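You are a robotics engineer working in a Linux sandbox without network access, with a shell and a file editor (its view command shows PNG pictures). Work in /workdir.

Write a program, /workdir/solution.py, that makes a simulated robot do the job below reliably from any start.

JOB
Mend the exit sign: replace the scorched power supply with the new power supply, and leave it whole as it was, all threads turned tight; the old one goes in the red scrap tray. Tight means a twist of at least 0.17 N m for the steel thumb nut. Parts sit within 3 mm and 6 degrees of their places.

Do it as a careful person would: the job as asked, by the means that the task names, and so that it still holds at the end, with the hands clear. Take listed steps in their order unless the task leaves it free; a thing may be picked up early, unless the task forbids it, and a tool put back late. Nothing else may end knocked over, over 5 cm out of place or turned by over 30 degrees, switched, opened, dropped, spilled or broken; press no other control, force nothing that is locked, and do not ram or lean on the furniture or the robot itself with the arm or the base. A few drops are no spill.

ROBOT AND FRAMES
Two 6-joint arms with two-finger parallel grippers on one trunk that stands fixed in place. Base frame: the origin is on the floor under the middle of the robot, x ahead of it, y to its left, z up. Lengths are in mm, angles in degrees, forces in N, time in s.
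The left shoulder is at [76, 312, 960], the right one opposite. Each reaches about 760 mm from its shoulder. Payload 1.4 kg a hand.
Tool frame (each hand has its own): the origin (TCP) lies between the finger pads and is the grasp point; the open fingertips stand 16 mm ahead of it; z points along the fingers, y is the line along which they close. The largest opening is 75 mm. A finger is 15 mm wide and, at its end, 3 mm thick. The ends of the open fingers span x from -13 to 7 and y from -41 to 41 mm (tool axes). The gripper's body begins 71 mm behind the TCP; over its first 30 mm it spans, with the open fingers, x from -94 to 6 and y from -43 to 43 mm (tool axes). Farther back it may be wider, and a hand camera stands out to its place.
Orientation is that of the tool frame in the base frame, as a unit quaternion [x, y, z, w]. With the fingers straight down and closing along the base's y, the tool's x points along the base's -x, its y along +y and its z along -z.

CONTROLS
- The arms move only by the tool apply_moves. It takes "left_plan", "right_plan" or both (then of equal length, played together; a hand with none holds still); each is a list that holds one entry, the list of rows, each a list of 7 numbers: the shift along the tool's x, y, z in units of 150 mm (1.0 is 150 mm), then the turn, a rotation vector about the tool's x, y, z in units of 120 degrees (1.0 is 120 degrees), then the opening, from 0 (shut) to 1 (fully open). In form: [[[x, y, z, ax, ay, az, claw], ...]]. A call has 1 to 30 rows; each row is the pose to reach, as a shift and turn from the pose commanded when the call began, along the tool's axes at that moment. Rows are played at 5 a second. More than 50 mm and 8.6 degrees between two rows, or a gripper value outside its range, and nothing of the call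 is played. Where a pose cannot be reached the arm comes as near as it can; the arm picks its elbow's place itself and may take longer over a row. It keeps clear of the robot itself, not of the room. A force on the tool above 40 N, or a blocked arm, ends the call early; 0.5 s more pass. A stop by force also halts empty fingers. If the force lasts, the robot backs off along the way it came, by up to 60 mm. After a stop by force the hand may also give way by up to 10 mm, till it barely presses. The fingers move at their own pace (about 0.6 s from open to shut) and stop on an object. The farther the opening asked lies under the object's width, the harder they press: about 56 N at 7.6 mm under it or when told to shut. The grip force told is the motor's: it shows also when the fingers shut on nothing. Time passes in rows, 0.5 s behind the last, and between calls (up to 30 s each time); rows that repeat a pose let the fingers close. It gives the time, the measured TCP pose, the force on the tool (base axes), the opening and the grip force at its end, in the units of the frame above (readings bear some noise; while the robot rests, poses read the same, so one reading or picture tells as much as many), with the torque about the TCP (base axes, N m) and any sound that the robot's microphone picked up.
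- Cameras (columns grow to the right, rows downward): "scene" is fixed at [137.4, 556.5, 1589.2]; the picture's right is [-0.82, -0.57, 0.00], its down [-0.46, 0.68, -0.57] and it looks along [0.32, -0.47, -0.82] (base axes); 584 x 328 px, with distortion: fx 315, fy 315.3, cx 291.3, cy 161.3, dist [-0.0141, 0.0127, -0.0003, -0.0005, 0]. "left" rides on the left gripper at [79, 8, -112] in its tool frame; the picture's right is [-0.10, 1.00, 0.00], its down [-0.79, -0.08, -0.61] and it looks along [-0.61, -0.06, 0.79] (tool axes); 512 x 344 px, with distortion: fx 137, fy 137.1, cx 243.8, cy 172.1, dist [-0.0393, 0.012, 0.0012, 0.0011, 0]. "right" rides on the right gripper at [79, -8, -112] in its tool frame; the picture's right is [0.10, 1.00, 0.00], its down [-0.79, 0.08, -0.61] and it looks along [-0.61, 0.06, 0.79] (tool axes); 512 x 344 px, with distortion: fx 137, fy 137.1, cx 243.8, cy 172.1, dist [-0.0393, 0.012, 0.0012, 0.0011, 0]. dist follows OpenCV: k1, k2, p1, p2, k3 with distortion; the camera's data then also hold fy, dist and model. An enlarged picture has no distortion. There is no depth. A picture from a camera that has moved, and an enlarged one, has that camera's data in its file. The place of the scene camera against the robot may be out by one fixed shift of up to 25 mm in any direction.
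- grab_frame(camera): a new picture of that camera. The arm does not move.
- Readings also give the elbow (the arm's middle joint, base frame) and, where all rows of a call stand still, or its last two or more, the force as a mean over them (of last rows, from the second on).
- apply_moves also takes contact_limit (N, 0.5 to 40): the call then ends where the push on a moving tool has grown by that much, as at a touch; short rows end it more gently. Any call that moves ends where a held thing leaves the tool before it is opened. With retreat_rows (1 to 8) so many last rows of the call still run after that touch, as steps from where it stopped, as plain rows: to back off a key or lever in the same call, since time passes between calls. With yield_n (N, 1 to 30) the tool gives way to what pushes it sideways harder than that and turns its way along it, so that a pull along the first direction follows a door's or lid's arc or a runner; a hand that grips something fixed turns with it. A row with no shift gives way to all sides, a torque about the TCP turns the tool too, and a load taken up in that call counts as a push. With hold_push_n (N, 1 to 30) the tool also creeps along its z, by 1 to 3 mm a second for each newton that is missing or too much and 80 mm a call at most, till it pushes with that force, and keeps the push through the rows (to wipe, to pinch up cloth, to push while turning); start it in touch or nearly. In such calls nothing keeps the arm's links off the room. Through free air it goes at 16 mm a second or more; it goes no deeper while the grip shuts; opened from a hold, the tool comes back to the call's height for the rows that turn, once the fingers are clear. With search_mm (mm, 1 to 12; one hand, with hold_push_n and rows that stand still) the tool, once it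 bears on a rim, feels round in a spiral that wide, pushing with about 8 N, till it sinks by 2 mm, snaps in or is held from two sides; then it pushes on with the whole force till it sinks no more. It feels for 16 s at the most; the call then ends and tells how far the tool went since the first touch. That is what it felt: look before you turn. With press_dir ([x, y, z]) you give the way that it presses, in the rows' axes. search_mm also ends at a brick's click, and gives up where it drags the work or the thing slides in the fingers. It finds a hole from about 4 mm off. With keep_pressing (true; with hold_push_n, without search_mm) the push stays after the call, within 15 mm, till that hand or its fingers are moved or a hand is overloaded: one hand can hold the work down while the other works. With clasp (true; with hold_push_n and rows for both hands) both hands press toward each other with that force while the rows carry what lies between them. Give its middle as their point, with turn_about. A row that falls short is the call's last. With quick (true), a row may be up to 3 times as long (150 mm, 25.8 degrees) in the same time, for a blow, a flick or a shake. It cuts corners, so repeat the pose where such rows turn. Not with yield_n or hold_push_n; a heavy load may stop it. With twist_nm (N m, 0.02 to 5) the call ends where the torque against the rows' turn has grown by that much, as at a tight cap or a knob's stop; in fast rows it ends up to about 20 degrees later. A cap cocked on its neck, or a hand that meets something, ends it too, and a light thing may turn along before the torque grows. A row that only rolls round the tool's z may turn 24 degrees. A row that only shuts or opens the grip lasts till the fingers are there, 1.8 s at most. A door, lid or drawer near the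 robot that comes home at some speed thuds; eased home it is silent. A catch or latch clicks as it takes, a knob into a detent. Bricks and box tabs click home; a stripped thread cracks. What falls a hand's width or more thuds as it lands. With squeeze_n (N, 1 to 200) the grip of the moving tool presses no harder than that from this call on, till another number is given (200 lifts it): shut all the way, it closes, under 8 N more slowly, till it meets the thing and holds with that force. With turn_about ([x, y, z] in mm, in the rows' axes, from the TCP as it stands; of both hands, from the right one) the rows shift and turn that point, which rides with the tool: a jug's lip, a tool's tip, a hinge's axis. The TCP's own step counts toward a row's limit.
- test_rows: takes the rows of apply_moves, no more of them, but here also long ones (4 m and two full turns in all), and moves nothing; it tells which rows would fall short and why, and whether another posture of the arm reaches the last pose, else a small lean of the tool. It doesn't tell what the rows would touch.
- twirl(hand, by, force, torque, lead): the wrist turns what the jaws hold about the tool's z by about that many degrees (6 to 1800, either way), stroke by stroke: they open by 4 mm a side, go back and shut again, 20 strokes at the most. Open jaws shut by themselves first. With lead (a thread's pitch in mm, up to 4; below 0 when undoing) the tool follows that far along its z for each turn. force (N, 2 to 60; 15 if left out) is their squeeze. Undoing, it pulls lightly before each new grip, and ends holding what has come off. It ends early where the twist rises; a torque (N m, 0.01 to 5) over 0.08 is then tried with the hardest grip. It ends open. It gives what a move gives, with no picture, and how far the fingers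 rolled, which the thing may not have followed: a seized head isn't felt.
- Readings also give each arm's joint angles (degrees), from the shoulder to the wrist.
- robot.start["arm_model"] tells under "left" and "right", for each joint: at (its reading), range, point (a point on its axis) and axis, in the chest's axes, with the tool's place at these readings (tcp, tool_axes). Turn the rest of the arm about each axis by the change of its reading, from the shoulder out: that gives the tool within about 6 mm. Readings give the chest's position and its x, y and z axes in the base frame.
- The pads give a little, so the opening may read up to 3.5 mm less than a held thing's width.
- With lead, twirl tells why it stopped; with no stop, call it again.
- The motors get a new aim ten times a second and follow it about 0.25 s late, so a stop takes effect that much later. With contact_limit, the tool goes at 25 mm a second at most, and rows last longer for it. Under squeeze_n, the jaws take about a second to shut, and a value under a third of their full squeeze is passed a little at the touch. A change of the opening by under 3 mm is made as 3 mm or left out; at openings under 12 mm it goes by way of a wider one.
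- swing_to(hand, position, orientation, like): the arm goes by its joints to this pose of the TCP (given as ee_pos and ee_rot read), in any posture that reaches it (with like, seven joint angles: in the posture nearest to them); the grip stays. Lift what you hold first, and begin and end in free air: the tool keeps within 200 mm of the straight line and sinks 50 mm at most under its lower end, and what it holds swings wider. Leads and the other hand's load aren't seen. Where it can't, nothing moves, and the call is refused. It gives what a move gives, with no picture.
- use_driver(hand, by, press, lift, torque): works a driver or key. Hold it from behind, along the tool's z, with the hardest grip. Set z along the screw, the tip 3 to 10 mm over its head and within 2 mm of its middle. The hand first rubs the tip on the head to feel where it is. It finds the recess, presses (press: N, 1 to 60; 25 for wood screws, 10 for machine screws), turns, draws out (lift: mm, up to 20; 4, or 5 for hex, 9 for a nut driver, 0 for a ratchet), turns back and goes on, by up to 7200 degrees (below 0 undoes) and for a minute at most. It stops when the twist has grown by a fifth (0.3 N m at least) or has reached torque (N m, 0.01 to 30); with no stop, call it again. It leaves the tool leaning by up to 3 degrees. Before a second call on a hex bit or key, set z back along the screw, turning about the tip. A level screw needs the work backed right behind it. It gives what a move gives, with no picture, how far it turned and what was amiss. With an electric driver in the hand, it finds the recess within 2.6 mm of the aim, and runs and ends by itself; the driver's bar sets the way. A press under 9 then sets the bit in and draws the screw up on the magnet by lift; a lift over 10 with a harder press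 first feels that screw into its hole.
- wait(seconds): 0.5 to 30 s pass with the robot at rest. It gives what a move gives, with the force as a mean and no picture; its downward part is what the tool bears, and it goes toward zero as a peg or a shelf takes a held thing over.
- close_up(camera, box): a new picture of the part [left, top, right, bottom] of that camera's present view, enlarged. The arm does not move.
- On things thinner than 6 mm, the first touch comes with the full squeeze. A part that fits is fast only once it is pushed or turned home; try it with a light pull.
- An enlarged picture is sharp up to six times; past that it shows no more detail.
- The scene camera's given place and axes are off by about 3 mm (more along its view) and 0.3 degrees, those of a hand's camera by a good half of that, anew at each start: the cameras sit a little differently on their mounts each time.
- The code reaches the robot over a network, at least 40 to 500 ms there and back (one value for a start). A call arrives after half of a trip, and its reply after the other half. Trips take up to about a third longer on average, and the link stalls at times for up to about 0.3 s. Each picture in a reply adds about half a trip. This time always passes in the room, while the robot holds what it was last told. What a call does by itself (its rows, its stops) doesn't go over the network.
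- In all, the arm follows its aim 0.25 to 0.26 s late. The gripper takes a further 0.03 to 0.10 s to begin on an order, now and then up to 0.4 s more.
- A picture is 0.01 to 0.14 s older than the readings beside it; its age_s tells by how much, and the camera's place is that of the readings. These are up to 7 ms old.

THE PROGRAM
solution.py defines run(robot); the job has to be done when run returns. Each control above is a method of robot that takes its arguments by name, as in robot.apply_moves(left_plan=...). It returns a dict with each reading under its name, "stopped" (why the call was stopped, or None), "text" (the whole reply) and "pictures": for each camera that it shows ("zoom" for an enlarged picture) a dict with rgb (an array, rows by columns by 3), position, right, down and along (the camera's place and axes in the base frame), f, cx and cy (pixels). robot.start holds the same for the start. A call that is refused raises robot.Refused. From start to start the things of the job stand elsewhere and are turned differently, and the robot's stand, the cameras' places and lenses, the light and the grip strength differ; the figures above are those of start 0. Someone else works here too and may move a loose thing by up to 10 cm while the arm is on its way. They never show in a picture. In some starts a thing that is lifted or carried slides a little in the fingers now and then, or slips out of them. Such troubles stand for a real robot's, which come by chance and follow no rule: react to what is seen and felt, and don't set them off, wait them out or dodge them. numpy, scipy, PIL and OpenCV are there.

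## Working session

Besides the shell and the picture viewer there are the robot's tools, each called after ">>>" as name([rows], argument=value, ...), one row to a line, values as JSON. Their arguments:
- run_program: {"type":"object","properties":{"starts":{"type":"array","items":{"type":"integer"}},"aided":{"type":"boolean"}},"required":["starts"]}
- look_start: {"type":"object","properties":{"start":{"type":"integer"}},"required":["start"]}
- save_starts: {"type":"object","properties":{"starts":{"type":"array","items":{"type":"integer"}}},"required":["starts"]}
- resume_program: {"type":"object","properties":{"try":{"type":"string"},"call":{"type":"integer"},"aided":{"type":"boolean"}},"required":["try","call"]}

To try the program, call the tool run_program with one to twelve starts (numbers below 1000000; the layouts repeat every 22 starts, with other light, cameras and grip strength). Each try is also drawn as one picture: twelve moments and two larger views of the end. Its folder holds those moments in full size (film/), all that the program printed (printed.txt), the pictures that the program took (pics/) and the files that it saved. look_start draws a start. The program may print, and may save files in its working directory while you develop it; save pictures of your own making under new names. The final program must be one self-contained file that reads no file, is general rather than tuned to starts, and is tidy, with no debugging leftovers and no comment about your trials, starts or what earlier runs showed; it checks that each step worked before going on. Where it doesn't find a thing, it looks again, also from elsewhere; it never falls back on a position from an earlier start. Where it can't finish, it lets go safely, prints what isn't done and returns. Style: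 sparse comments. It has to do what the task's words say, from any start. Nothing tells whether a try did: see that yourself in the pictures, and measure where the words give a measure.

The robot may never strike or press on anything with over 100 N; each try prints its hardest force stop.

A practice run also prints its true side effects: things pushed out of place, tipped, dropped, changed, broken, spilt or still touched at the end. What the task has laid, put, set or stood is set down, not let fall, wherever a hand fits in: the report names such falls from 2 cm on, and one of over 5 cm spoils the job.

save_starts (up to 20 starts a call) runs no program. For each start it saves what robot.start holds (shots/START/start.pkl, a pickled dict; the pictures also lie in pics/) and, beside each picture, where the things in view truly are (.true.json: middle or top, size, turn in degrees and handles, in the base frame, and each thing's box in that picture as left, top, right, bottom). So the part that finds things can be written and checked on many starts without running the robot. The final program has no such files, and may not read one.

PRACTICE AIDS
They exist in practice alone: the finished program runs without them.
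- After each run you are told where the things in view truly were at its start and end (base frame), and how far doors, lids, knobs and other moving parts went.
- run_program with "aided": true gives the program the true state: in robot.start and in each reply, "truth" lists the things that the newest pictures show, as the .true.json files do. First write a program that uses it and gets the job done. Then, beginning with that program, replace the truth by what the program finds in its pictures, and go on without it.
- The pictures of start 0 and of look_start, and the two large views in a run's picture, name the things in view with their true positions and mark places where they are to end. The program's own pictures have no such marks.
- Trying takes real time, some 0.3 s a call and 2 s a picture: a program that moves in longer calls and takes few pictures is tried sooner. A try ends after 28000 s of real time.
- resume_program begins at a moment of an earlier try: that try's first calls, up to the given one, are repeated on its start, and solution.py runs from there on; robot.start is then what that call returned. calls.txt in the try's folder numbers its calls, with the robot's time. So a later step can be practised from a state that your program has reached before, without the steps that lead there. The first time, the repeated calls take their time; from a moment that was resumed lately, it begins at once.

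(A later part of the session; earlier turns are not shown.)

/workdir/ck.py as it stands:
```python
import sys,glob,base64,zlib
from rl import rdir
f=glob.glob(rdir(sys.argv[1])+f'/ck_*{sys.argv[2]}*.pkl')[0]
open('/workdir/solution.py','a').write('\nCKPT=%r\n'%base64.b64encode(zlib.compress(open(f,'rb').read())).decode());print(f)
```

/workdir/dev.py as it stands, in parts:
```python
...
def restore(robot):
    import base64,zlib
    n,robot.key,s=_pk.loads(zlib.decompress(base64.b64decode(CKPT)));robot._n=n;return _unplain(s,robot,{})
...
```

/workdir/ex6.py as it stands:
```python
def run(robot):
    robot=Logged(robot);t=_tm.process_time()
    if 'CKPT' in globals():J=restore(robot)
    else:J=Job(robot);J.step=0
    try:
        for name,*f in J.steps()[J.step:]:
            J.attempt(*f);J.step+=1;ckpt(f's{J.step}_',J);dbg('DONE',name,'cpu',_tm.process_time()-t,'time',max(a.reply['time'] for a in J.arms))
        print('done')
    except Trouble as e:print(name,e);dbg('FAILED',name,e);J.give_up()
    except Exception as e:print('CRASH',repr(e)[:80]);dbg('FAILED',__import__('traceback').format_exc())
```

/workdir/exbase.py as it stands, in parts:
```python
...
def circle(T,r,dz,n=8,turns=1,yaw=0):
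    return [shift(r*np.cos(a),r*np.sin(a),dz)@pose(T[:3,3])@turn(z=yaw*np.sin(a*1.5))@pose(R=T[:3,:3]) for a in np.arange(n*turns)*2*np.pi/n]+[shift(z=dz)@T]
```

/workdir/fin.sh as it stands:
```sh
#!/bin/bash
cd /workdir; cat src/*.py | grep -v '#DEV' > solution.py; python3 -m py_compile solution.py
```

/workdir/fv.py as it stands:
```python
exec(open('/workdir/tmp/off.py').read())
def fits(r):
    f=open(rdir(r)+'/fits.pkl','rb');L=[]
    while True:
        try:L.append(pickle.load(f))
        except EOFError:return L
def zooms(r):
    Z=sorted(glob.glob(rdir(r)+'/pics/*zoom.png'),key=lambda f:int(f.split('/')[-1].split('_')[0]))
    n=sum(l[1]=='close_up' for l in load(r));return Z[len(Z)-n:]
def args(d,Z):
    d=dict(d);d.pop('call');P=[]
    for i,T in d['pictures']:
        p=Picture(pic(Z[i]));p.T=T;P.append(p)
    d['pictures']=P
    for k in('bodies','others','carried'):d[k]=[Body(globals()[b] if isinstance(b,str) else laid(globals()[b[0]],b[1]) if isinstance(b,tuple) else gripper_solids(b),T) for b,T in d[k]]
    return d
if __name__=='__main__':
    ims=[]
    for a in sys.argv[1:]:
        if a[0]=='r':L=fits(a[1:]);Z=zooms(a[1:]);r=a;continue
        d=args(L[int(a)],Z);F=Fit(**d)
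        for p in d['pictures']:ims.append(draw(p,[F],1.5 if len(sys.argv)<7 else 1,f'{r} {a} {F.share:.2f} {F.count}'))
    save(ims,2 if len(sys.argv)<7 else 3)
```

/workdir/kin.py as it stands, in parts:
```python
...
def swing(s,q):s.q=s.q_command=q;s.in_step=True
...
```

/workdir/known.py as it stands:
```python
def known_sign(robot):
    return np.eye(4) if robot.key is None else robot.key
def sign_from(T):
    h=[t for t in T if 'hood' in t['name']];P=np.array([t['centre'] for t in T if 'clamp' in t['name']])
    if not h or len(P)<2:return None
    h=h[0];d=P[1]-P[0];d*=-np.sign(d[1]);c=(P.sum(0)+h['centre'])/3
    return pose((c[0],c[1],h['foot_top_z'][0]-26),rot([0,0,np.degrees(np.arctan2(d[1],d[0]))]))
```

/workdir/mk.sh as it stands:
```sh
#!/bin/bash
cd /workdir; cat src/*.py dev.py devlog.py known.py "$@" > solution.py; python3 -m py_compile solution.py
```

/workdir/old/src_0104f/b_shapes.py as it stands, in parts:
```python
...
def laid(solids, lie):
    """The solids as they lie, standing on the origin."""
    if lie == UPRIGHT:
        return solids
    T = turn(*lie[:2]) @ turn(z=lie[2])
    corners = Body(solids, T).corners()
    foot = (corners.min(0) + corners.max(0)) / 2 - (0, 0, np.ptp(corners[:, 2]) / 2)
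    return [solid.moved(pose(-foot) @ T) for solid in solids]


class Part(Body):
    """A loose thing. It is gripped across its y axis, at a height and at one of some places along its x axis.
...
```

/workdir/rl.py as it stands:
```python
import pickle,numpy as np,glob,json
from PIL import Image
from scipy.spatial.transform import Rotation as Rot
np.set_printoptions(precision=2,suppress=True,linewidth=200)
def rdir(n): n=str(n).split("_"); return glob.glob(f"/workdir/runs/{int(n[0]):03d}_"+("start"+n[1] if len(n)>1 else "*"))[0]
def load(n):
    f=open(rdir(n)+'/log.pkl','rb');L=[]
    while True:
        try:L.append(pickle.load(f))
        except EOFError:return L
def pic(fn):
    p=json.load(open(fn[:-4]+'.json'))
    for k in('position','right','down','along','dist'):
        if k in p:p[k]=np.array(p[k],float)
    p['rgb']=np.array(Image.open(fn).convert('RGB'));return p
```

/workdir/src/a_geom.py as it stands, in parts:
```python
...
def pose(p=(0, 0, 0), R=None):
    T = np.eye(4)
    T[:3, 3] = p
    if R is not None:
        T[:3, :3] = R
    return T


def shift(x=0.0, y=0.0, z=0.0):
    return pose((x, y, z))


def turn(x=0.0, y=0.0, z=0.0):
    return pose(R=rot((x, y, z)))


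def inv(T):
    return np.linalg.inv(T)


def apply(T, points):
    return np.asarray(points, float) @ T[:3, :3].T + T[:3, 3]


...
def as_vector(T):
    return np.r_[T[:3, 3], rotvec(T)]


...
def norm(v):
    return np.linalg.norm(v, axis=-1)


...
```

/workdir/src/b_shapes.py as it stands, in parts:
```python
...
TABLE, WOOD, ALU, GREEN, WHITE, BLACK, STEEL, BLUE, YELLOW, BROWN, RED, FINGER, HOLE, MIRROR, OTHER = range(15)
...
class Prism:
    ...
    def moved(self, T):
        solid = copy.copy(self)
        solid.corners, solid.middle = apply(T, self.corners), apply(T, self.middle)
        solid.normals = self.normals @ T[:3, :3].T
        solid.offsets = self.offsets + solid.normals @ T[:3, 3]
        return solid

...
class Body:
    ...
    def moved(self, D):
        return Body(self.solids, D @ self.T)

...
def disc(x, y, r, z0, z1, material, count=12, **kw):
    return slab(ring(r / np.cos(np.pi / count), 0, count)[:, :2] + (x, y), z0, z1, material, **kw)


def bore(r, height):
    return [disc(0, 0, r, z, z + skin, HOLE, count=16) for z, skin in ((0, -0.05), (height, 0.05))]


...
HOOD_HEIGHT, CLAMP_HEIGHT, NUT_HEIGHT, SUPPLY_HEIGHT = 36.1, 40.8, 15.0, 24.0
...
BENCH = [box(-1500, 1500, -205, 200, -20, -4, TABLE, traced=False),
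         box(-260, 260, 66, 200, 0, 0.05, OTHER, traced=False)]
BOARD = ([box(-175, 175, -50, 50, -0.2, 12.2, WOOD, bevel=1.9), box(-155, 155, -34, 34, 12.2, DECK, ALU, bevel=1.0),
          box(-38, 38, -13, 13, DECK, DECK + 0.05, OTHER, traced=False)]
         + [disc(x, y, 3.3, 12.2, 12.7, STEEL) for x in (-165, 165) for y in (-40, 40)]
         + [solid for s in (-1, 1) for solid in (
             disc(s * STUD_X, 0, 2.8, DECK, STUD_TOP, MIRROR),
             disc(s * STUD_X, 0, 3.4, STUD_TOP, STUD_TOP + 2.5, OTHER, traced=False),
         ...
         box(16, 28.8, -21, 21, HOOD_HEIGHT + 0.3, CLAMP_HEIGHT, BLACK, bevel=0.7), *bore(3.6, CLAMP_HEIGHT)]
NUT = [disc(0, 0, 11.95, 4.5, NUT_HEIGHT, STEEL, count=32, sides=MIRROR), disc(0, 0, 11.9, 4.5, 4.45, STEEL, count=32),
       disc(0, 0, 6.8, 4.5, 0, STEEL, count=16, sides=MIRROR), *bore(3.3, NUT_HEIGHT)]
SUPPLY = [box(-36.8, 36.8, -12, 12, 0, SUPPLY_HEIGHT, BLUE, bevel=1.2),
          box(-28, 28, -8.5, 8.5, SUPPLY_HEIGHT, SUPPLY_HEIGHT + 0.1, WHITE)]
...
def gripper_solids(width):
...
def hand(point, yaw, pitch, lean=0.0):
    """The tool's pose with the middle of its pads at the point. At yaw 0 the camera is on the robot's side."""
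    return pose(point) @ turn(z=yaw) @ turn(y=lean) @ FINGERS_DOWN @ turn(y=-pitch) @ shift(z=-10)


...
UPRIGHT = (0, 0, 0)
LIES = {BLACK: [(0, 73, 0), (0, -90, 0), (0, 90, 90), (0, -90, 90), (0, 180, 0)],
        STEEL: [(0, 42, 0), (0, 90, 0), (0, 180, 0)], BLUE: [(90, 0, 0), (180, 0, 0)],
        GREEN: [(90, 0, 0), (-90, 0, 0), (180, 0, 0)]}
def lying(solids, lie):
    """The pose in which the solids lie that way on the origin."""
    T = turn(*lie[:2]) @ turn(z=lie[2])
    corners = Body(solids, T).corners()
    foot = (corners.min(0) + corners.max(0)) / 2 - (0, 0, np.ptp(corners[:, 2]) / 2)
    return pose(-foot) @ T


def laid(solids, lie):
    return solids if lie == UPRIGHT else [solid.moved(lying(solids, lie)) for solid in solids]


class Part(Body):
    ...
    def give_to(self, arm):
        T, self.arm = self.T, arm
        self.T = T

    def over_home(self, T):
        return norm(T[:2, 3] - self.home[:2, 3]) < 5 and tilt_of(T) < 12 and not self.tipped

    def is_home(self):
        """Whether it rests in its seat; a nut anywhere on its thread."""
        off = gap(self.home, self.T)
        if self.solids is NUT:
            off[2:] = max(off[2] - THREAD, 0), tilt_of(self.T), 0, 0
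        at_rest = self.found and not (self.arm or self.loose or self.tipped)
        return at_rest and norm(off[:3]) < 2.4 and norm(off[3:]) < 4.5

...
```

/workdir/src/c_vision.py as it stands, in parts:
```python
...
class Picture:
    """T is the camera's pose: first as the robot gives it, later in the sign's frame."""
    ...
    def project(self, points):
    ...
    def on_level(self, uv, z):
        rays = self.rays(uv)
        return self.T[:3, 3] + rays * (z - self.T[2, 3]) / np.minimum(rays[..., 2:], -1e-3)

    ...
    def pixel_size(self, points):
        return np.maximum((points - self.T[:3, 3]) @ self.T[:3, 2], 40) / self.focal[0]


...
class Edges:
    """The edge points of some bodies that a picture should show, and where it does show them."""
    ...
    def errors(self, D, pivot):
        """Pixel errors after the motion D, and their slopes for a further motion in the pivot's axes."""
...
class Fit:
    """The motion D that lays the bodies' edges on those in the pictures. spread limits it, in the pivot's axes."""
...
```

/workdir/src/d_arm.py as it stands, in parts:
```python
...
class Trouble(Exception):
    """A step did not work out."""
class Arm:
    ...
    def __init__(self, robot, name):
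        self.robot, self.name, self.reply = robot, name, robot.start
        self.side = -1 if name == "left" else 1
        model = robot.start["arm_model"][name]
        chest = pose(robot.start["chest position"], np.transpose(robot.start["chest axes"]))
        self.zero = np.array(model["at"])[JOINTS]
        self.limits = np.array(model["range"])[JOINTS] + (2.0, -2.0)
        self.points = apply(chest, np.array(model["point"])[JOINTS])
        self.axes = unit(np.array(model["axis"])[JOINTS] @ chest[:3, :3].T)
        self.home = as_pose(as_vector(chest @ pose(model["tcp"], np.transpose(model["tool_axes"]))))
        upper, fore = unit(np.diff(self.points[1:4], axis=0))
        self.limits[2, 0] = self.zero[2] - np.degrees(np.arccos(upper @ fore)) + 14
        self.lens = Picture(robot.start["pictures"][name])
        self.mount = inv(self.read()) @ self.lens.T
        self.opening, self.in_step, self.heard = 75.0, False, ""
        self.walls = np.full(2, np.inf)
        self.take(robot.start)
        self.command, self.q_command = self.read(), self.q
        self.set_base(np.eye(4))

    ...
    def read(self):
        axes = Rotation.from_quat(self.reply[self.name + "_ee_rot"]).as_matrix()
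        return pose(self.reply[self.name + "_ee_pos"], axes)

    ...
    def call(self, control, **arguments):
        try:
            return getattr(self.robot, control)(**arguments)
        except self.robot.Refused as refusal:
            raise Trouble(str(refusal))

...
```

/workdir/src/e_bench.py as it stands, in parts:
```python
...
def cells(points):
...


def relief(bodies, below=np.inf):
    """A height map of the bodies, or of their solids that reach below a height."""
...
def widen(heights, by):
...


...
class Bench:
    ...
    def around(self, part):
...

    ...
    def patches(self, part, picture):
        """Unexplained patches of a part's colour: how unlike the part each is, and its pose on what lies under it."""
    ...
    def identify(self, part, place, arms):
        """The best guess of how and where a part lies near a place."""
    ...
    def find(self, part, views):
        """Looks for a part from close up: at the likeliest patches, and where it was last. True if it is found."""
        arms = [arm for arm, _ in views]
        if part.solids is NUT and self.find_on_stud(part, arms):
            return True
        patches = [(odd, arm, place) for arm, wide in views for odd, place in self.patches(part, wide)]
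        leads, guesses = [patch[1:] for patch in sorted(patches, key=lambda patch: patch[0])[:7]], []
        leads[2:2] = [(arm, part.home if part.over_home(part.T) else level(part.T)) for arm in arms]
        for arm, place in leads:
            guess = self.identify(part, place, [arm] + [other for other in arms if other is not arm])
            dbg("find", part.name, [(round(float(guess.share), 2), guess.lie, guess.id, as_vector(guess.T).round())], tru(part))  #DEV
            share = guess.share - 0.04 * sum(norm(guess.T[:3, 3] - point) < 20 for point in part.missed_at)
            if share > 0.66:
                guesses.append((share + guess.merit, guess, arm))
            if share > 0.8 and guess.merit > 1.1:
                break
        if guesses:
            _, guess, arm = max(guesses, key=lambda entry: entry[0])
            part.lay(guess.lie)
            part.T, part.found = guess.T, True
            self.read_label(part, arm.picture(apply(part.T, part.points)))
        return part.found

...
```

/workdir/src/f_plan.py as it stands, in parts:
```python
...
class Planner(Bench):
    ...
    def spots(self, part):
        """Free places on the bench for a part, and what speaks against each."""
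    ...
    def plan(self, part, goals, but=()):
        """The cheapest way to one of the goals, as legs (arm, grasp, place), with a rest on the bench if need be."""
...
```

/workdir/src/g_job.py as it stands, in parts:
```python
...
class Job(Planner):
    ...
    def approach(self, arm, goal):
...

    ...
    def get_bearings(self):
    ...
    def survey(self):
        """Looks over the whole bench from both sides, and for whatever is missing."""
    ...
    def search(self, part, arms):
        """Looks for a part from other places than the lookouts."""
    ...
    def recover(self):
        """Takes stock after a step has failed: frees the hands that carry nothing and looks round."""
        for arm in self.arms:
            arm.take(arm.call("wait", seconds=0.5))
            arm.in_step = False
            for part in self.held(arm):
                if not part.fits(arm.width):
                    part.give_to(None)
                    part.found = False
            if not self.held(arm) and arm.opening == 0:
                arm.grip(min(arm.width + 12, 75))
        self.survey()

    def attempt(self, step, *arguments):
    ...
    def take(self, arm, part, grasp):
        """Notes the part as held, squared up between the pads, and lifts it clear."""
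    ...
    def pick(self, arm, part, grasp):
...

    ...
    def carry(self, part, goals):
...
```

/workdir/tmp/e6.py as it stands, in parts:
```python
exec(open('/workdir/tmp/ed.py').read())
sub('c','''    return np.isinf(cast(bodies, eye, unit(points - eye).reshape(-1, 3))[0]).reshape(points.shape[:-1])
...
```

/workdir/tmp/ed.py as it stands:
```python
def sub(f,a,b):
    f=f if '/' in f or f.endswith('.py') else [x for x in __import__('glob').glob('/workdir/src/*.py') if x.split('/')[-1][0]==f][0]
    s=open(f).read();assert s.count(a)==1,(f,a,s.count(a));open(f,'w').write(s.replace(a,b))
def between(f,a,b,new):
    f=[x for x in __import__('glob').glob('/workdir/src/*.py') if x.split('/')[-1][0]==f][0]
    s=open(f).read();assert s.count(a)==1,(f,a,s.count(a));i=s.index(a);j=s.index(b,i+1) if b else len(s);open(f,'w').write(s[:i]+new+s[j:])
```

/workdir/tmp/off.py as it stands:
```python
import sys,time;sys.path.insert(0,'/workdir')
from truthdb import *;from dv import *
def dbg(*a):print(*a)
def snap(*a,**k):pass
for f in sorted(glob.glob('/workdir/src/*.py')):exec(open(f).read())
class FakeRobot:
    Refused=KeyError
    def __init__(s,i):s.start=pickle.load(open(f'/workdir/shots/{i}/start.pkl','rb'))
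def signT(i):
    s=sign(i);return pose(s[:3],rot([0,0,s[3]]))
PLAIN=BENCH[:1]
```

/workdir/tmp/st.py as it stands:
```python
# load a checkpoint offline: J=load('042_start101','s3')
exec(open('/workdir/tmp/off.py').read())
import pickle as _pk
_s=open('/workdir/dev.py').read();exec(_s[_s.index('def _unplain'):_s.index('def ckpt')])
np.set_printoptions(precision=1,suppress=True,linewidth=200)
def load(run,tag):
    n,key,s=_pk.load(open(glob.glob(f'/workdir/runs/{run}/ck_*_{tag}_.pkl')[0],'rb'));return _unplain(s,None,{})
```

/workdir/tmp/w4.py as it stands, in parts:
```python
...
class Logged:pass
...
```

```bash
cd /workdir && cat > tmp/n1.py <<'E'
# offline finder on pictures of final run 059_17358 (nut on its side at about (-210,-37))
exec(open('/workdir/tmp/st.py').read())
from rl import pic
import os
def dbg(*a):print(*a)
def tru(*a):return ''
d='059_start17358'
C=[l.split() for l in open(f'runs/{d}/calls.txt') if l[0].isdigit()]
m=dict(zip([int(c[0]) for c in C if c[-1]=='close_up'],sorted(glob.glob(f'runs/{d}/pics/*zoom.png'),key=lambda f:int(os.path.basename(f).split('_')[0]))))
J=load('058_start154','s13');nut=J.nuts[0];nut.found=False
S=shift(508,101,735)@turn(z=-87.4)
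def P(n,D=np.eye(4)):
    p=Picture(pic(m[n]));p.T=D@inv(S)@p.T;return p
def grip(p,a,w):return Body(gripper_solids(w),p.T@inv(a.mount))
def fix(n,a,w):
    p=P(n);D=np.eye(4)
    for within in (60,10):
        p=P(n,D);f=Fit([p],[Body(BOARD),J.hood,*J.clamps],pose(p.T[:3,3]),(10,10,10,4,4,4),within,[grip(p,a,w)],[Body(BENCH)]);D=inv(f.D)@D
    print('fix',round(f.share,2),f.count);return D
DL,DR=fix(374,J.arms[0],12.),fix(375,J.arms[1],46.)
G=[grip(P(374,DL),J.arms[0],12.),grip(P(375,DR),J.arms[1],46.)];J.hands=lambda:G
class A:
    def __init__(s,p):s.picture=lambda f:p
def draw(items,out='tmp/m1.png',k=6,r=34):
    ims=[]
    for p,body in items:
        e=Edges(p,[body],J.around(nut),2);c=p.project(apply(body.T,[(0,0,8)]))[0].round().astype(int)
        im=cv2.resize(cv2.getRectSubPix(np.clip(p.rgb,0,255).astype(np.uint8),(2*r+1,2*r+1),tuple(map(float,c))),None,fx=k,fy=k,interpolation=cv2.INTER_CUBIC);raw=im.copy()
        err=e.errors(np.eye(4),body.T)[0]
        for uv,ok,su in zip(p.project(e.points),e.found&(np.abs(err)<1.2),e.sure):cv2.circle(im,tuple(((uv-c+r+.5)*k).astype(int).tolist()),3 if su else 2,(0,120,255) if ok else (255,0,0),-1)
        ims.append(im)
    cv2.imwrite(out,np.hstack(ims)[...,::-1])
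E
cat > tmp/n2.py <<'E'
exec(open('/workdir/tmp/n1.py').read())
for n,D in((376,DL),(377,DR)):
    print([(round(float(o),2),T[:3,3].round().tolist()) for o,T in sorted(J.patches(nut,P(n,D)),key=lambda x:x[0])[:6]])
pl=sorted(J.patches(nut,P(376,DL)),key=lambda x:x[0])[0][1]
a,b=P(380,DL),P(381,DR)
g=J.identify(nut,pl,[A(a),A(b)]);print(g[:3],as_vector(g.T))
items=[(a,Body(laid(NUT,g.lie),g.T))]
for lie in LIES[STEEL]:
    fs=[]
    for yaw in range(0,360,30):
        T=shift(-210,-37,0)@turn(z=yaw);f=Fit([a],[Body(laid(NUT,lie),T)],T,(5,5,1,.3,.3,20),8,J.around(nut));fs.append((round(f.share,2),f.count,f.D@T))
    s,c,T=max(fs,key=lambda x:x[0]);print(lie,s,c,as_vector(T));items.append((a,Body(laid(NUT,lie),T)))
draw(items)
E
python3 tmp/n2.py; sed -n 207,250p src/b_shapes.py
```

```text
fix 0.94 571
fix 0.93 500
[(1.89, [-210.0, -28.0, 0.0]), (1.91, [-523.0, -62.0, 0.0]), (2.2, [-521.0, -123.0, 0.0]), (3.38, [-535.0, -168.0, 0.0]), (5.03, [-48.0, 158.0, 0.0])]
[(2.21, [-508.0, -133.0, 0.0]), (2.47, [-525.0, -66.0, 0.0]), (2.59, [-552.0, -163.0, 0.0]), (2.86, [-228.0, -29.0, 0.0]), (3.27, [259.0, -73.0, 2.0]), (3.92, [149.0, 162.0, 0.0])]
rivals [(0.92, (0, 42, 0), 80), (0.91, (0, 90, 0), -120), (0.91, (0, 90, 0), -99)]
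(np.float64(0.9216606002393894), np.float64(0.5), (0, 42, 0)) [-214.   -31.6   -0.     0.    -0.    79.7]
(0, 42, 0) 0.54 30 [-210.2  -34.1    0.1    0.    -0.    59.1]
(0, 90, 0) 0.52 25 [-210.5  -35.5    0.    -0.     0.    51.7]
(0, 180, 0) 0.27 27 [-209.2  -34.5    0.1   -0.     0.    30.1]
def lying(solids, lie):
    """The pose in which the solids lie that way on the origin."""
    T = turn(*lie[:2]) @ turn(z=lie[2])
    corners = Body(solids, T).corners()
    foot = (corners.min(0) + corners.max(0)) / 2 - (0, 0, np.ptp(corners[:, 2]) / 2)
    return pose(-foot) @ T


def laid(solids, lie):
    return solids if lie == UPRIGHT else [solid.moved(lying(solids, lie)) for solid in solids]


class Part(Body):
    """A loose thing. It is gripped across its y axis, at a height and at one of some places along its x axis.
    rim is the height at which it first meets the sign on its way home, play how far off it may be there."""

    def __init__(self, name, shape, home, material, grip_height=0.0, grip_places=(0,), rim=0.0, play=0.0):
        self.arm, self.found, self.loose, self.missed_at = None, True, False, []
        super().__init__(shape, home)
        self.name, self.shape, self.home, self.material = name, shape, home, material
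        self.upright_grip, self.rim, self.play = (grip_height, grip_places), rim, play
        self.lay(UPRIGHT)

    def lay(self, lie):
        self.lie, self.tipped, self.solids = lie, lie != UPRIGHT, laid(self.shape, lie)
        self.round = self.shape is NUT and lie[1] % 180 == 0
        self.points = Body(self.solids).cloud()
        self.length, self.width, self.height = np.ptp(self.points, axis=0)
        tipped_grip = 0.6 * self.height, (0.2 * self.length,)
        self.grip_height, self.grip_places = tipped_grip if self.tipped else self.upright_grip
        self.opening = min(round(self.width) + 22, 75)

    @property
    def T(self):
        return self.arm.tool @ self.place if self.arm else self.place

    @T.setter
    def T(self, T):
        self.place = inv(self.arm.tool) @ T if self.arm else T

    @property
    def lift(self):
        return self.T[2, 3] - self.home[2, 3]
```

View /workdir/tmp/m1.png

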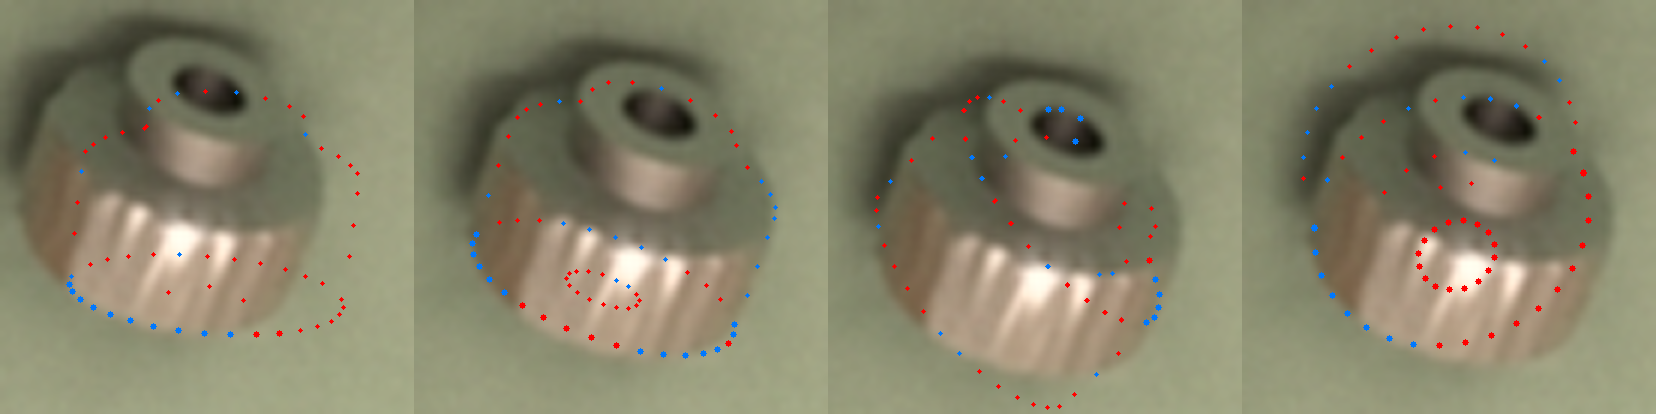

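```bash
cd /workdir; sed -n 17,47p src/b_shapes.py | grep -v "^$"; sed -n 105,126p src/b_shapes.py | grep -v "^$"; cat > tmp/n3.py <<'E'
exec(open('/workdir/tmp/n1.py').read())
from scipy.optimize import least_squares
a=P(380,DL);T0=shift(-210.5,-35.5,0)
c=a.project(apply(T0,[(0,0,8)]))[0].round()
px=lambda L:(np.array(L,float)-(828,0))/6-.5-34+c
# points read off panel 3: (radius index, z index)
sets=[(0,0,px([(1032,122),(1045,111),(1075,114),(1100,130),(1104,146),(1085,156),(1055,149),(1036,135)])),
(1,0,px([(986,110),(1000,86),(1035,78),(1090,90),(1125,115),(1136,145),(1110,180),(1070,178),(1020,160),(995,137)])),
(1,1,px([(1010,200),(1040,222),(1070,228),(1098,219)])),
(2,1,px([(905,160),(925,120),(945,225),(1000,250),(1060,268),(1120,275),(1170,258),(1181,220),(1165,172)])),
(2,2,px([(880,250),(910,305),(960,345),(1020,368),(1080,377),(1130,365)]))]
ang=np.radians(np.arange(0,360,.5))
def res(v):
    T=shift(v[0],v[1],v[2])@turn(z=v[3])@turn(y=90+v[4]);R=[v[5],v[6],11.95];Z=[v[8],v[7],15];out=[]
    for r,z,p in sets:
        uv=a.project(apply(T,np.c_[R[r]*np.cos(ang),R[r]*np.sin(ang),np.full(len(ang),Z[z]-7.5)]))
        out+=list(norm(p[:,None]-uv).min(1))
    return np.r_[out,(v[2]-12)/3,v[4]/3,v[8]]
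s=least_squares(res,[-210,-36,12,75,0,3,6,6,0],diff_step=1e-3,x_scale=1);print(s.x.round(2).tolist(),np.sqrt((s.fun**2).mean()))
E
python3 tmp/n3.py
```

```text
class Prism:
    """A convex solid between two matching polygons. A surface is twice its material, plus one on top."""
    def __init__(self, bottom, top, material, sides=None, bevel=0.0, traced=True):
        bottom, top = np.array(bottom, float), np.array(top, float)
        n = len(bottom)
        self.corners = V = np.vstack([bottom, top])
        self.surfaces = np.r_[np.full(n + 1, 2 * (material if sides is None else sides)), 2 * material + 1]
        self.bevel, self.traced = bevel, traced
        self.middle = V.mean(0)
        self.radius = norm(V - self.middle).max()
        i = np.arange(n)
        j = (i + 1) % n
        caps = [np.cross(p - p.mean(0), p[j] - p.mean(0)).sum(0) for p in (bottom, top)]
        normals = unit(np.vstack([np.cross(top[j] - bottom, top - bottom[j])] + caps))
        centres = np.vstack([(bottom + bottom[j] + top + top[j]) / 4, bottom.mean(0), top.mean(0)])
        self.normals = normals * np.sign(((centres - self.middle) * normals).sum(1))[:, None]
        self.offsets = (self.normals * centres).sum(1)
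        # Each edge: its two corners and its two faces.
        self.edges = np.vstack([np.c_[i, j, i, np.full(n, n)], np.c_[i + n, j + n, i, np.full(n, n + 1)],
                                np.c_[j, j + n, i, j]])
    def moved(self, T):
        solid = copy.copy(self)
        solid.corners, solid.middle = apply(T, self.corners), apply(T, self.middle)
        solid.normals = self.normals @ T[:3, :3].T
        solid.offsets = self.offsets + solid.normals @ T[:3, 3]
        return solid
    def distance(self, points):
        return (points @ self.normals.T - self.offsets).max(-1)
def slab(polygon, z0, z1, material, **kw):
    return Prism([(x, y, z0) for x, y in polygon], [(x, y, z1) for x, y in polygon], material, **kw)
def box(x0, x1, y0, y1, z0, z1, material, **kw):
    return slab([(x0, y0), (x1, y0), (x1, y1), (x0, y1)], z0, z1, material, **kw)
def ring(r, z, count):
    a = np.arange(count) * 2 * np.pi / count
    return np.c_[r * np.cos(a), r * np.sin(a), np.full(count, z)]
def disc(x, y, r, z0, z1, material, count=12, **kw):
    return slab(ring(r / np.cos(np.pi / count), 0, count)[:, :2] + (x, y), z0, z1, material, **kw)
def bore(r, height):
    return [disc(0, 0, r, z, z + skin, HOLE, count=16) for z, skin in ((0, -0.05), (height, 0.05))]
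fix 0.94 571
fix 0.93 500
[-209.97, -39.56, 14.26, 80.32, 1.89, 3.14, 6.55, 4.96, 0.12] 0.7553812776585622
```

```bash
cd /workdir && python3 - <<'E'
exec(open('tmp/ed.py').read())
sub('b',"""NUT = [disc(0, 0, 11.95, 4.5, NUT_HEIGHT, STEEL, count=32, sides=MIRROR), disc(0, 0, 11.9, 4.5, 4.45, STEEL, count=32),
       disc(0, 0, 6.8, 4.5, 0, STEEL, count=16, sides=MIRROR), *bore(3.3, NUT_HEIGHT)]
""","""# Steel shows its own colour where it faces up, and elsewhere mirrors what is round it.
NUT, NUT_ON_RIM = ([disc(0, 0, 11.95, 4.5, NUT_HEIGHT, faces, count=32, sides=rim),
                    disc(0, 0, 11.9, 4.5, 4.45, faces, count=32), disc(0, 0, 6.8, 4.5, 0, faces, count=16, sides=rim),
                    *bore(3.3, NUT_HEIGHT)] for faces, rim in ((STEEL, MIRROR), (MIRROR, STEEL)))
""")
sub('b',"""def laid(solids, lie):
""","""def laid(solids, lie):
    if solids is NUT and lie[1] == 90:
        solids = NUT_ON_RIM
""")
E
./mk.sh ex6.py; cat > tmp/n4.py <<'E'
exec(open('/workdir/tmp/n1.py').read())
def dbg(*a):pass
eyes=[pic(m[n])['position'] for n in(374,375)]
class B:
    def __init__(s,k,D):s.k=k;s.L=[P(n,D) for n in range(378,399) if norm(pic(m[n])['position']-eyes[k])<3]
    def picture(s,f):return min(s.L,key=lambda p:norm(p.project(f).mean(0)-p.size/2)/p.pixel_size(f).mean()**-1.5)
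arms=[B(0,DL),B(1,DR)]
for arm,w in zip(arms,(P(376,DL),P(377,DR))):
    for o,T in sorted(J.patches(nut,w),key=lambda x:x[0])[:5]:
        g=J.identify(nut,T,[arm,arms[1-arm.k]]);c=cells(g.T[:3,3]);print(arm.k,round(o,1),round(g.merit,2),round(g.share,2),g.lie,as_vector(g.T).round(),J.bare[c],widen(np.uint8(J.taken),12)[c])
E
python3 tmp/n4.py; sed -n 1,200p fv.py | grep -n "def \|Fit(" | cut -c1-200
```

```text
fix 0.94 571
fix 0.93 500
0 1.9 1.48 0.89 (0, 90, 0) [-210.  -38.    0.   -0.    0.   81.] True 0
0 1.9 0.85 0.37 (0, 42, 0) [-517.  -56.   -0.    0.    0.   69.] True 1
0 2.2 0.77 0.57 (0, 42, 0) [-522. -124.   -0.   -0.   -0.  178.] False 1
0 3.4 0.8 0.44 (0, 90, 0) [-561. -162.    0.    0.   -0.   21.] True 1
0 5.0 0.96 0.0 (0, 90, 0) [-49. 172.  -0.  -0.  -0. 159.] False 1
1 2.2 0.78 0.62 (0, 90, 0) [-519. -164.   -0.    0.   -0.   20.] True 1
1 2.5 0.87 0.65 (0, 42, 0) [-521.  -66.    0.   -0.    0.  148.] False 1
1 2.6 0.7 0.41 (0, 42, 0) [-570. -163.    0.    0.   -0.  158.] True 1
1 2.9 1.04 0.6 (0, 90, 0) [-216.  -35.    0.   -0.    0.  -77.] True 0
1 3.3 0.0 0.0 (0, 0, 0) [269. -85.  22.   0.   0. 166.] True 0
2:def fits(r):
7:def zooms(r):
10:def args(d,Z):
21:        d=args(L[int(a)],Z);F=Fit(**d)
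```

```bash
cd /workdir; python3 - <<'E'
import glob,re
for d in sorted(glob.glob('runs/04[0-9]*')+glob.glob('runs/05[0-8]*')):
    try:L=open(d+'/dbg.txt').read().split('\n')
    except:continue
    o=[]
    for a,b in zip(L,L[1:]):
        m=re.search(r'rivals \[\(([\d.]+)',a);n=re.search(r'find .*?(\w+) \[\(([\d.]+), \((.*?)\), \d+, \D*?(-?\d+)\., *(-?\d+)',b)
        if m and n and float(n[2])>0.66 and float(m[1])<1.3:o.append(f"{n[1]} {n[2]}/{m[1]}@{n[4]},{n[5]}")
    if o:print(d[5:].replace('start',''),'; '.join(list(dict.fromkeys(o))[:5]))
E
cat > tmp/n5.py <<'E'
exec(open('/workdir/tmp/n1.py').read())
def dbg(*a):pass
for n in list(range(684,694))+[706,707,708,709]:
    p=P(n);print(n,p.T[:3,3].round(),p.on_level(np.array([p.size/2]),10)[0].round(),end=' | ')
E
python3 tmp/n5.py
```

```text
043_106 hood 0.67/1.24@24,-39
051_125 nut 0.86/1.14@141,6; nut 0.73/0.71@210,74; nut 0.67/0.82@225,79; nut 0.7/1.06@217,88; nut 0.7/0.85@225,79
057_137 hood 0.87/1.26@-143,-165; hood 0.82/1.22@-115,-184; hood 0.82/1.25@-143,-165; hood 0.82/1.26@-143,-164; clamp 0.7/1.25@137,-11
057_146 nut 0.86/0.76@210,47; nut 0.71/1.07@-203,-93; nut 0.69/0.82@-524,-65
fix 0.94 571
fix 0.93 500Traceback (most recent call last):
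  File "/workdir/tmp/n5.py", line 4, in <module>
    p=P(n);print(n,p.T[:3,3].round(),p.on_level(np.array([p.size/2]),10)[0].round(),end=' | ')
  File "<string>", line 13, in P
KeyError: 684
```

```bash
cd /workdir && python3 - <<'E'
exec(open('tmp/ed.py').read())
sub('e',"""        for arm, place in leads:
            guess =""","""        busy = widen(np.uint8(self.taken | (relief([self.tray]) * self.tray.found > 10)), 12)
        for arm, place in leads:
            guess =""")
sub('e',"""            share = guess.share - 0.04 * sum(norm(guess.T[:3, 3] - point) < 20 for point in part.missed_at)
            if share > 0.66:
                guesses.append((share + guess.merit, guess, arm))
            if share > 0.8 and guess.merit > 1.1:
""","""            misses = sum(norm(guess.T[:3, 3] - point) < 20 for point in part.missed_at)
            share = guess.share - 0.04 * misses - 0.08 * busy[cells(guess.T[:3, 3])]
            if share > 0.66 and guess.merit > 1.1:
                guesses.append((share + guess.merit, guess, arm))
            if share > 0.8 and guess.merit > 1.3:
""")
sub('b',"""    def over_home(self, T):
""","""    def note_missing(self):
        self.found = False
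        self.missed_at.append(self.T[:3, 3])

    def over_home(self, T):
""")
sub('g',"""            part.found = False
            part.missed_at.append(part.T[:3, 3])
""","""            part.note_missing()
""")
sub('g',"""        if not part.fits(arm.width):
            raise Trouble(f"the {part.name} is not between""","""        if not part.fits(arm.width):
            if not (part.arm or part.is_home()):
                part.note_missing()
            raise Trouble(f"the {part.name} is not between""")
E
./fin.sh; python3 lint.py; ./mk.sh ex6.py; grep -h -B1 "find scrap tray\|find new supply" runs/05[178]*/dbg.txt | python3 -c "
import sys,re
t=sys.stdin.read();v=re.findall(r'rivals \[\(([\d.]+).*\n.*find (\w+) \w+ \[\(([\d.]+)',t);print(sorted(v)[:6]);print(sorted(re.findall(r'find (scrap|new) \w+ \[\(([\d.]+)',t),key=lambda x:x[1])[:8])"
cat > tmp/n6.py <<'E'
exec(open('/workdir/fv.py').read().split("if __name__")[0])
r='57_146';L=fits(r);Z=zooms(r)
for k in (382,598,706,729,740,742,1170,1837,1839,2267,2835,2840):
    d=args(L[k],Z);a=Fit(**d);d['bodies']=[Body(laid(NUT,(0,90,0)),d['bodies'][0].T)];b=Fit(**d);print(k,round(a.share,2),'->',round(b.share,2),b.count,end=' | ')
E
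python3 tmp/n6.py
```

```text
[('0.73', 'new', '0.3'), ('0.73', 'new', '0.33'), ('1.49', 'scrap', '0.82'), ('1.58', 'scrap', '0.74'), ('1.58', 'scrap', '0.76'), ('1.59', 'scrap', '0.84')]
[('new', '0.3'), ('new', '0.33'), ('scrap', '0.74'), ('scrap', '0.75'), ('scrap', '0.76'), ('scrap', '0.82'), ('scrap', '0.84'), ('scrap', '0.85')]
382 0.47 -> 0.47 28 | 598 0.48 -> 0.48 27 | 706 0.97 -> 0.97 52 | 729 0.99 -> 0.99 84 | 740 0.96 -> 0.96 100 | 742 0.97 -> 0.97 101 | 1170 0.61 -> 0.61 48 | 1837 0.8 -> 0.8 70 | 1839 0.91 -> 0.91 78 | 2267 0.59 -> 0.59 49 | 2835 0.85 -> 0.85 72 | 2840 0.93 -> 0.93 37 | 
```

```bash
cd /workdir && python3 - <<'E'
exec(open('tmp/ed.py').read())
sub('e',"""            misses = sum(norm(guess.T[:3, 3] - point) < 20 for point in part.missed_at)
            share = guess.share - 0.04 * misses - 0.08 * busy[cells(guess.T[:3, 3])]
            if share > 0.66 and guess.merit > 1.1:
""","""            share = guess.share - 0.04 * sum(norm(guess.T[:3, 3] - point) < 20 for point in part.missed_at)
            if share > 0.66 and guess.merit > (1.35 if busy[cells(guess.T[:3, 3])] else 1.1):
""")
E
./mk.sh ex6.py; cat > tmp/n7.py <<'E'
exec(open('/workdir/fv.py').read().split("if __name__")[0])
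r='57_146';L=fits(r);Z=zooms(r);ims=[];k=7;R=24
for n in (1170,2267,706):
    d=args(L[n],Z);f=Fit(**d);p=d['pictures'][0];body=d['bodies'][0].moved(f.D)
    e=Edges(p,[body],list(d['others']),2);c=p.project(apply(body.T,[(0,0,12)]))[0].round().astype(int)
    im=cv2.resize(cv2.getRectSubPix(np.clip(p.rgb,0,255).astype(np.uint8),(2*R+1,2*R+1),tuple(map(float,c))),None,fx=k,fy=k,interpolation=cv2.INTER_CUBIC)
    err=e.errors(np.eye(4),body.T)[0];print(n,round(f.share,2),as_vector(body.T).round(1))
    for uv,ok,su in zip(p.project(e.points),e.found&(np.abs(err)<1.2),e.sure):cv2.circle(im,tuple(((uv-c+R+.5)*k).astype(int).tolist()),4 if su else 2,(0,120,255) if ok else (255,0,0),-1)
    ims.append(im)
cv2.imwrite('tmp/m1.png',np.hstack(ims)[...,::-1])
E
python3 tmp/n7.py
```

```text
1170 0.61 [203.    4.8  -0.2  -0.    0.    0.2]
2267 0.59 [203.    4.2   0.   -0.    0.    0.7]
706 0.97 [136.9 -15.4  67.1   0.   -0.  -72. ]
```

View /workdir/tmp/m1.png

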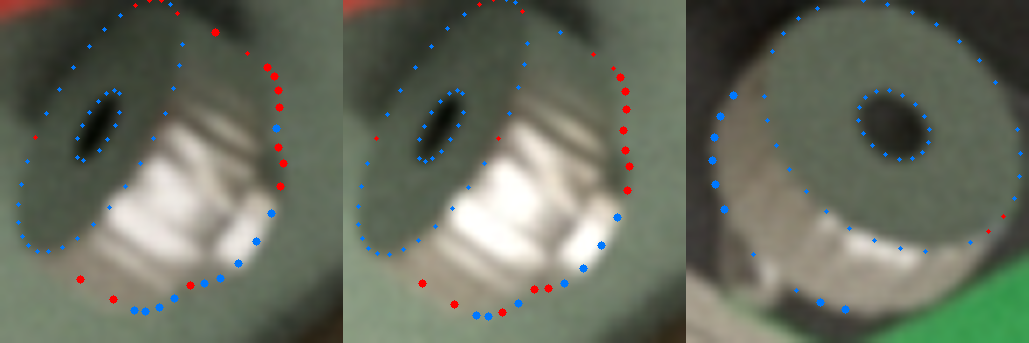

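```bash
cd /workdir && python3 - <<'E'
exec(open('tmp/ed.py').read())
sub('b',"""# Steel shows its own colour where it faces up, and elsewhere mirrors what is round it.
NUT, NUT_ON_RIM = ([disc(0, 0, 11.95, 4.5, NUT_HEIGHT, faces, count=32, sides=rim),
                    disc(0, 0, 11.9, 4.5, 4.45, faces, count=32), disc(0, 0, 6.8, 4.5, 0, faces, count=16, sides=rim),
                    *bore(3.3, NUT_HEIGHT)] for faces, rim in ((STEEL, MIRROR), (MIRROR, STEEL)))
""","""NUT = [disc(0, 0, 11.95, 4.5, NUT_HEIGHT, STEEL, count=32, sides=MIRROR), disc(0, 0, 11.9, 4.5, 4.45, STEEL, count=32),
       disc(0, 0, 6.8, 4.5, 0, STEEL, count=16, sides=MIRROR), *bore(3.3, NUT_HEIGHT)]
""")
sub('b',"""    if solids is NUT and lie[1] == 90:
        solids = NUT_ON_RIM
    return solids if lie == UPRIGHT else [solid.moved(lying(solids, lie)) for solid in solids]
""","""    if lie == UPRIGHT:
        return solids
    tipped = [solid.moved(lying(solids, lie)) for solid in solids]
    if solids is NUT:
        # Steel shows its own colour where it faces up, and elsewhere mirrors what is round it.
        for solid in tipped[:3]:
            solid.surfaces = 2 * np.where(solid.normals[:, 2] > 0.7, STEEL, MIRROR)
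    return tipped
""")
E
sed -i "s/print(k,round(a.share,2),'->',/print(k,/" tmp/n6.py
prev=0.7; for th in 0.3 0.9 0.7; do sed -i "s/normals\[:, 2\] > $prev/normals[:, 2] > $th/" src/b_shapes.py; prev=$th; ./mk.sh ex6.py; echo "== $th"; python3 tmp/n6.py; echo; python3 tmp/n4.py | awk 'NR>2{printf "%s/%s ",$3,$4}'; echo; done
```

```text
== 0.3
382 0.52 31 | 598 0.52 30 | 706 0.97 61 | 729 1.0 102 | 740 0.94 98 | 742 0.96 111 | 1170 0.76 55 | 1837 0.91 94 | 1839 0.94 100 | 2267 0.69 50 | 2835 0.88 89 | 2840 0.88 50 | 
1.42/0.89 1.03/0.43 0.9/0.63 0.87/0.39 0.76/0.5 0.82/0.65 0.85/0.69 0.84/0.66 1.12/0.55 0.0/0.0 
== 0.9
382 0.36 29 | 598 0.33 21 | 706 0.96 60 | 729 0.99 89 | 740 0.95 107 | 742 0.94 119 | 1170 0.75 47 | 1837 0.81 88 | 1839 0.91 102 | 2267 0.85 51 | 2835 0.86 91 | 2840 0.92 48 | 
1.23/0.69 0.91/0.44 0.96/0.59 0.87/0.42 0.75/0.38 0.9/0.35 0.88/0.31 0.7/0.63 0.92/0.39 0.0/0.0 
== 0.7
382 0.54 30 | 598 0.54 29 | 706 0.96 63 | 729 1.0 94 | 740 0.95 109 | 742 0.88 109 | 1170 0.75 54 | 1837 0.86 90 | 1839 0.94 106 | 2267 0.77 58 | 2835 0.89 93 | 2840 0.92 48 | 
1.36/0.84 0.91/0.52 0.98/0.65 0.87/0.44 0.9/0.48 0.8/0.54 0.89/0.45 0.7/0.63 0.99/0.5 0.0/0.0 
```

```bash
cd /workdir; cat > ex11.py <<'E'
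def run(robot):
    robot=Logged(robot);J=restore(robot);J.failed_holds=[];n=J.nuts[0];n.found=False;rng=np.random.default_rng(SEED)
    for a in J.arms:a.take(a.call('wait',seconds=.5));a.swing(a.q);a.opening=0;a.grip(75)
    J.make_room=lambda:None;J.get_bearings()
    def right():
        if n.arm:J.carry(n,J.spots)
        for _ in range(2):
            if n.tipped:J.carry(n,J.spots_to_right)
        if n.tipped:raise Trouble('tipped')
        a,g,_=J.plan(n,J.spots(n))[0];J.failed_holds.append((a,g));J.pick(a,n,g)
    try:
        for k in range(6):
            J.attempt(right);a=n.arm;dbg('DONE righted',k)
            J.approach(a,hand((rng.uniform(-270,-200),rng.uniform(-70,0),rng.uniform(50,85)),rng.uniform(-80,-20),rng.uniform(30,50),rng.uniform(-20,20)))
            a.grip(45);n.give_to(None);n.found=False;dbg('DONE dropped')
            with contextlib.suppress(Trouble):J.survey()
        J.attempt(J.put_in,n);J.attempt(J.screw_down,n);J.attempt(J.finish);print('done')
    except Trouble as e:print(k,e)
SEED=1
E
./mk.sh ex11.py; python3 ck.py 58_154 s13
```

```text
/workdir/runs/058_start154/ck_331_s13_.pkl
```

>>> resume_program(try="059_start17358", call=373)

```text
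start 17358: the program crashed; ended at 1199 s after 25 calls; force stops 0; side effects: none; picture: runs/060_start17358/film.png
truly, at the start (base frame, mm): green sign hood middle [508.0, 101.0, 779.0], turned -87.0 degrees; black end clamp middle [502.0, 228.0, 782.0], turned -87.0 degrees; black end clamp middle [513.0, -27.0, 782.0], turned 93.0 degrees; new power supply middle [473.0, 403.0, 747.0], turned -125.0 degrees; steel thumb nut middle [502.0, 234.0, 810.0], turned -87.0 degrees; steel thumb nut middle [514.0, -33.0, 810.0], turned -87.0 degrees; scrap tray top [523.0, -178.0, 739.0], turned -96.0 degrees; blue plug lead middle [368.0, 527.0, 738.0]; red plug lead middle [363.0, 643.0, 738.0]; blue barrel plug middle [456.0, 498.0, 742.0], turned -87.0 degrees; blue barrel plug middle [453.0, 564.0, 742.0], turned -87.0 degrees; red barrel plug middle [451.0, 613.0, 742.0], turned -87.0 degrees; red barrel plug middle [448.0, 679.0, 742.0], turned -87.0 degrees; red scrap tray middle [523.0, -178.0, 750.0], turned -96.0 degrees
truly, at the end (base frame, mm): green sign hood middle [508.0, 101.0, 779.0], turned -87.0 degrees; black end clamp middle [501.0, 229.0, 782.0], turned -87.0 degrees; black end clamp middle [513.0, -27.0, 782.0], turned 92.0 degrees; new power supply middle [508.0, 101.0, 768.0], turned -88.0 degrees; steel thumb nut middle [460.0, 309.0, 747.0], turned 81.0 degrees; steel thumb nut middle [514.0, -33.0, 810.0], turned -82.0 degrees; scorched power supply middle [522.0, -180.0, 751.0], turned 99.0 degrees; scrap tray top [523.0, -178.0, 739.0], turned -96.0 degrees; red scrap tray middle [523.0, -178.0, 750.0], turned -96.0 degrees; exit sign leaflet middle [658.0, 167.0, 884.0], turned -87.0 degrees; blue barrel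 plug middle [456.0, 498.0, 742.0], turned -87.0 degrees; blue plug lead middle [368.0, 527.0, 738.0]
Traceback (most recent call last):
  File "solution.py", line 1916, in run
    J.make_room=lambda:None;J.get_bearings()
                            ~~~~~~~~~~~~~~^^
  File "solution.py", line 1438, in get_bearings
    self.survey()
    ~~~~~~~~~~~^^
  File "solution.py", line 1447, in survey
    if not (part.found or self.find(part, views)):
                          ~~~~~~~~~^^^^^^^^^^^^^
  File "solution.py", line 1113, in find
    guess = self.identify(part, place, [arm] + [other for other in arms if other is not arm])
  File "solution.py", line 1073, in identify
    consider(lie, place @ turn(z=yaw) @ shift(-(ends.min() + ends.max()) / 2))
    ~~~~~~~~^^^^^^^^^^^^^^^^^^^^^^^^^^^^^^^^^^^^^^^^^^^^^^^^^^^^^^^^^^^^^^^^^^
  File "solution.py", line 1054, in consider
    fits = [Fit([picture], [body], T, spread, spread[0] + 4, around) for picture in pictures]
            ~~~^^^^^^^^^^^^^^^^^^^^^^^^^^^^^^^^^^^^^^^^^^^^^^^^^^^^^
  File "solution.py", line 526, in __init__
    self.id = logfit(locals())  #DEV
              ~~~~~~^^^^^^^^^^
  File "solution.py", line 1842, in logfit
    for k in('bodies','others','carried'):d[k]=[body(b) for b in d[k]]
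                                                ~~~~^^^
  File "solution.py", line 1840, in body
    return float(2*abs(b.solids[-8].corners[0,1])),b.T
                       ~~~~~~~~^^^^
IndexError: list index out of range
```

```bash
cd /workdir && sed -n 1832,1841p solution.py | cut -c1-220
```

```text
_fits=open('fits.pkl','wb');_nfit=[0]
def logfit(a):
    def body(b):
        if len(b.solids)==1 and b.solids[0] is BENCH[0]:return 'PLAIN',b.T
        for k in('HOOD','CLAMP','NUT','SUPPLY','SCORCHED','TRAY','BENCH','BOARD','WALL'):
            if b.solids is globals().get(k):return k,b.T
        for k,m in(('CLAMP',BLACK),('NUT',STEEL),('SUPPLY',BLUE),('HOOD',GREEN)):
            if b.solids[0].surfaces[-1]//2==m:return next((k,l) for l in LIES[m] if np.allclose(laid(globals()[k],l)[1].corners,b.solids[1].corners)),b.T
        return float(2*abs(b.solids[-8].corners[0,1])),b.T
    d={k:v for k,v in a.items() if k!='self'}
```

```bash
cd /workdir && sed -i 's|if b.solids\[0\].surfaces\[-1\]//2==m:|if b.solids[0].surfaces[-1]//2 in(m,MIRROR if m==STEEL else m):|' dev.py && ./mk.sh ex11.py && python3 ck.py 58_154 s13; grep -c "MIRROR if m==STEEL" solution.py
```

```text
/workdir/runs/058_start154/ck_331_s13_.pkl
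1
```

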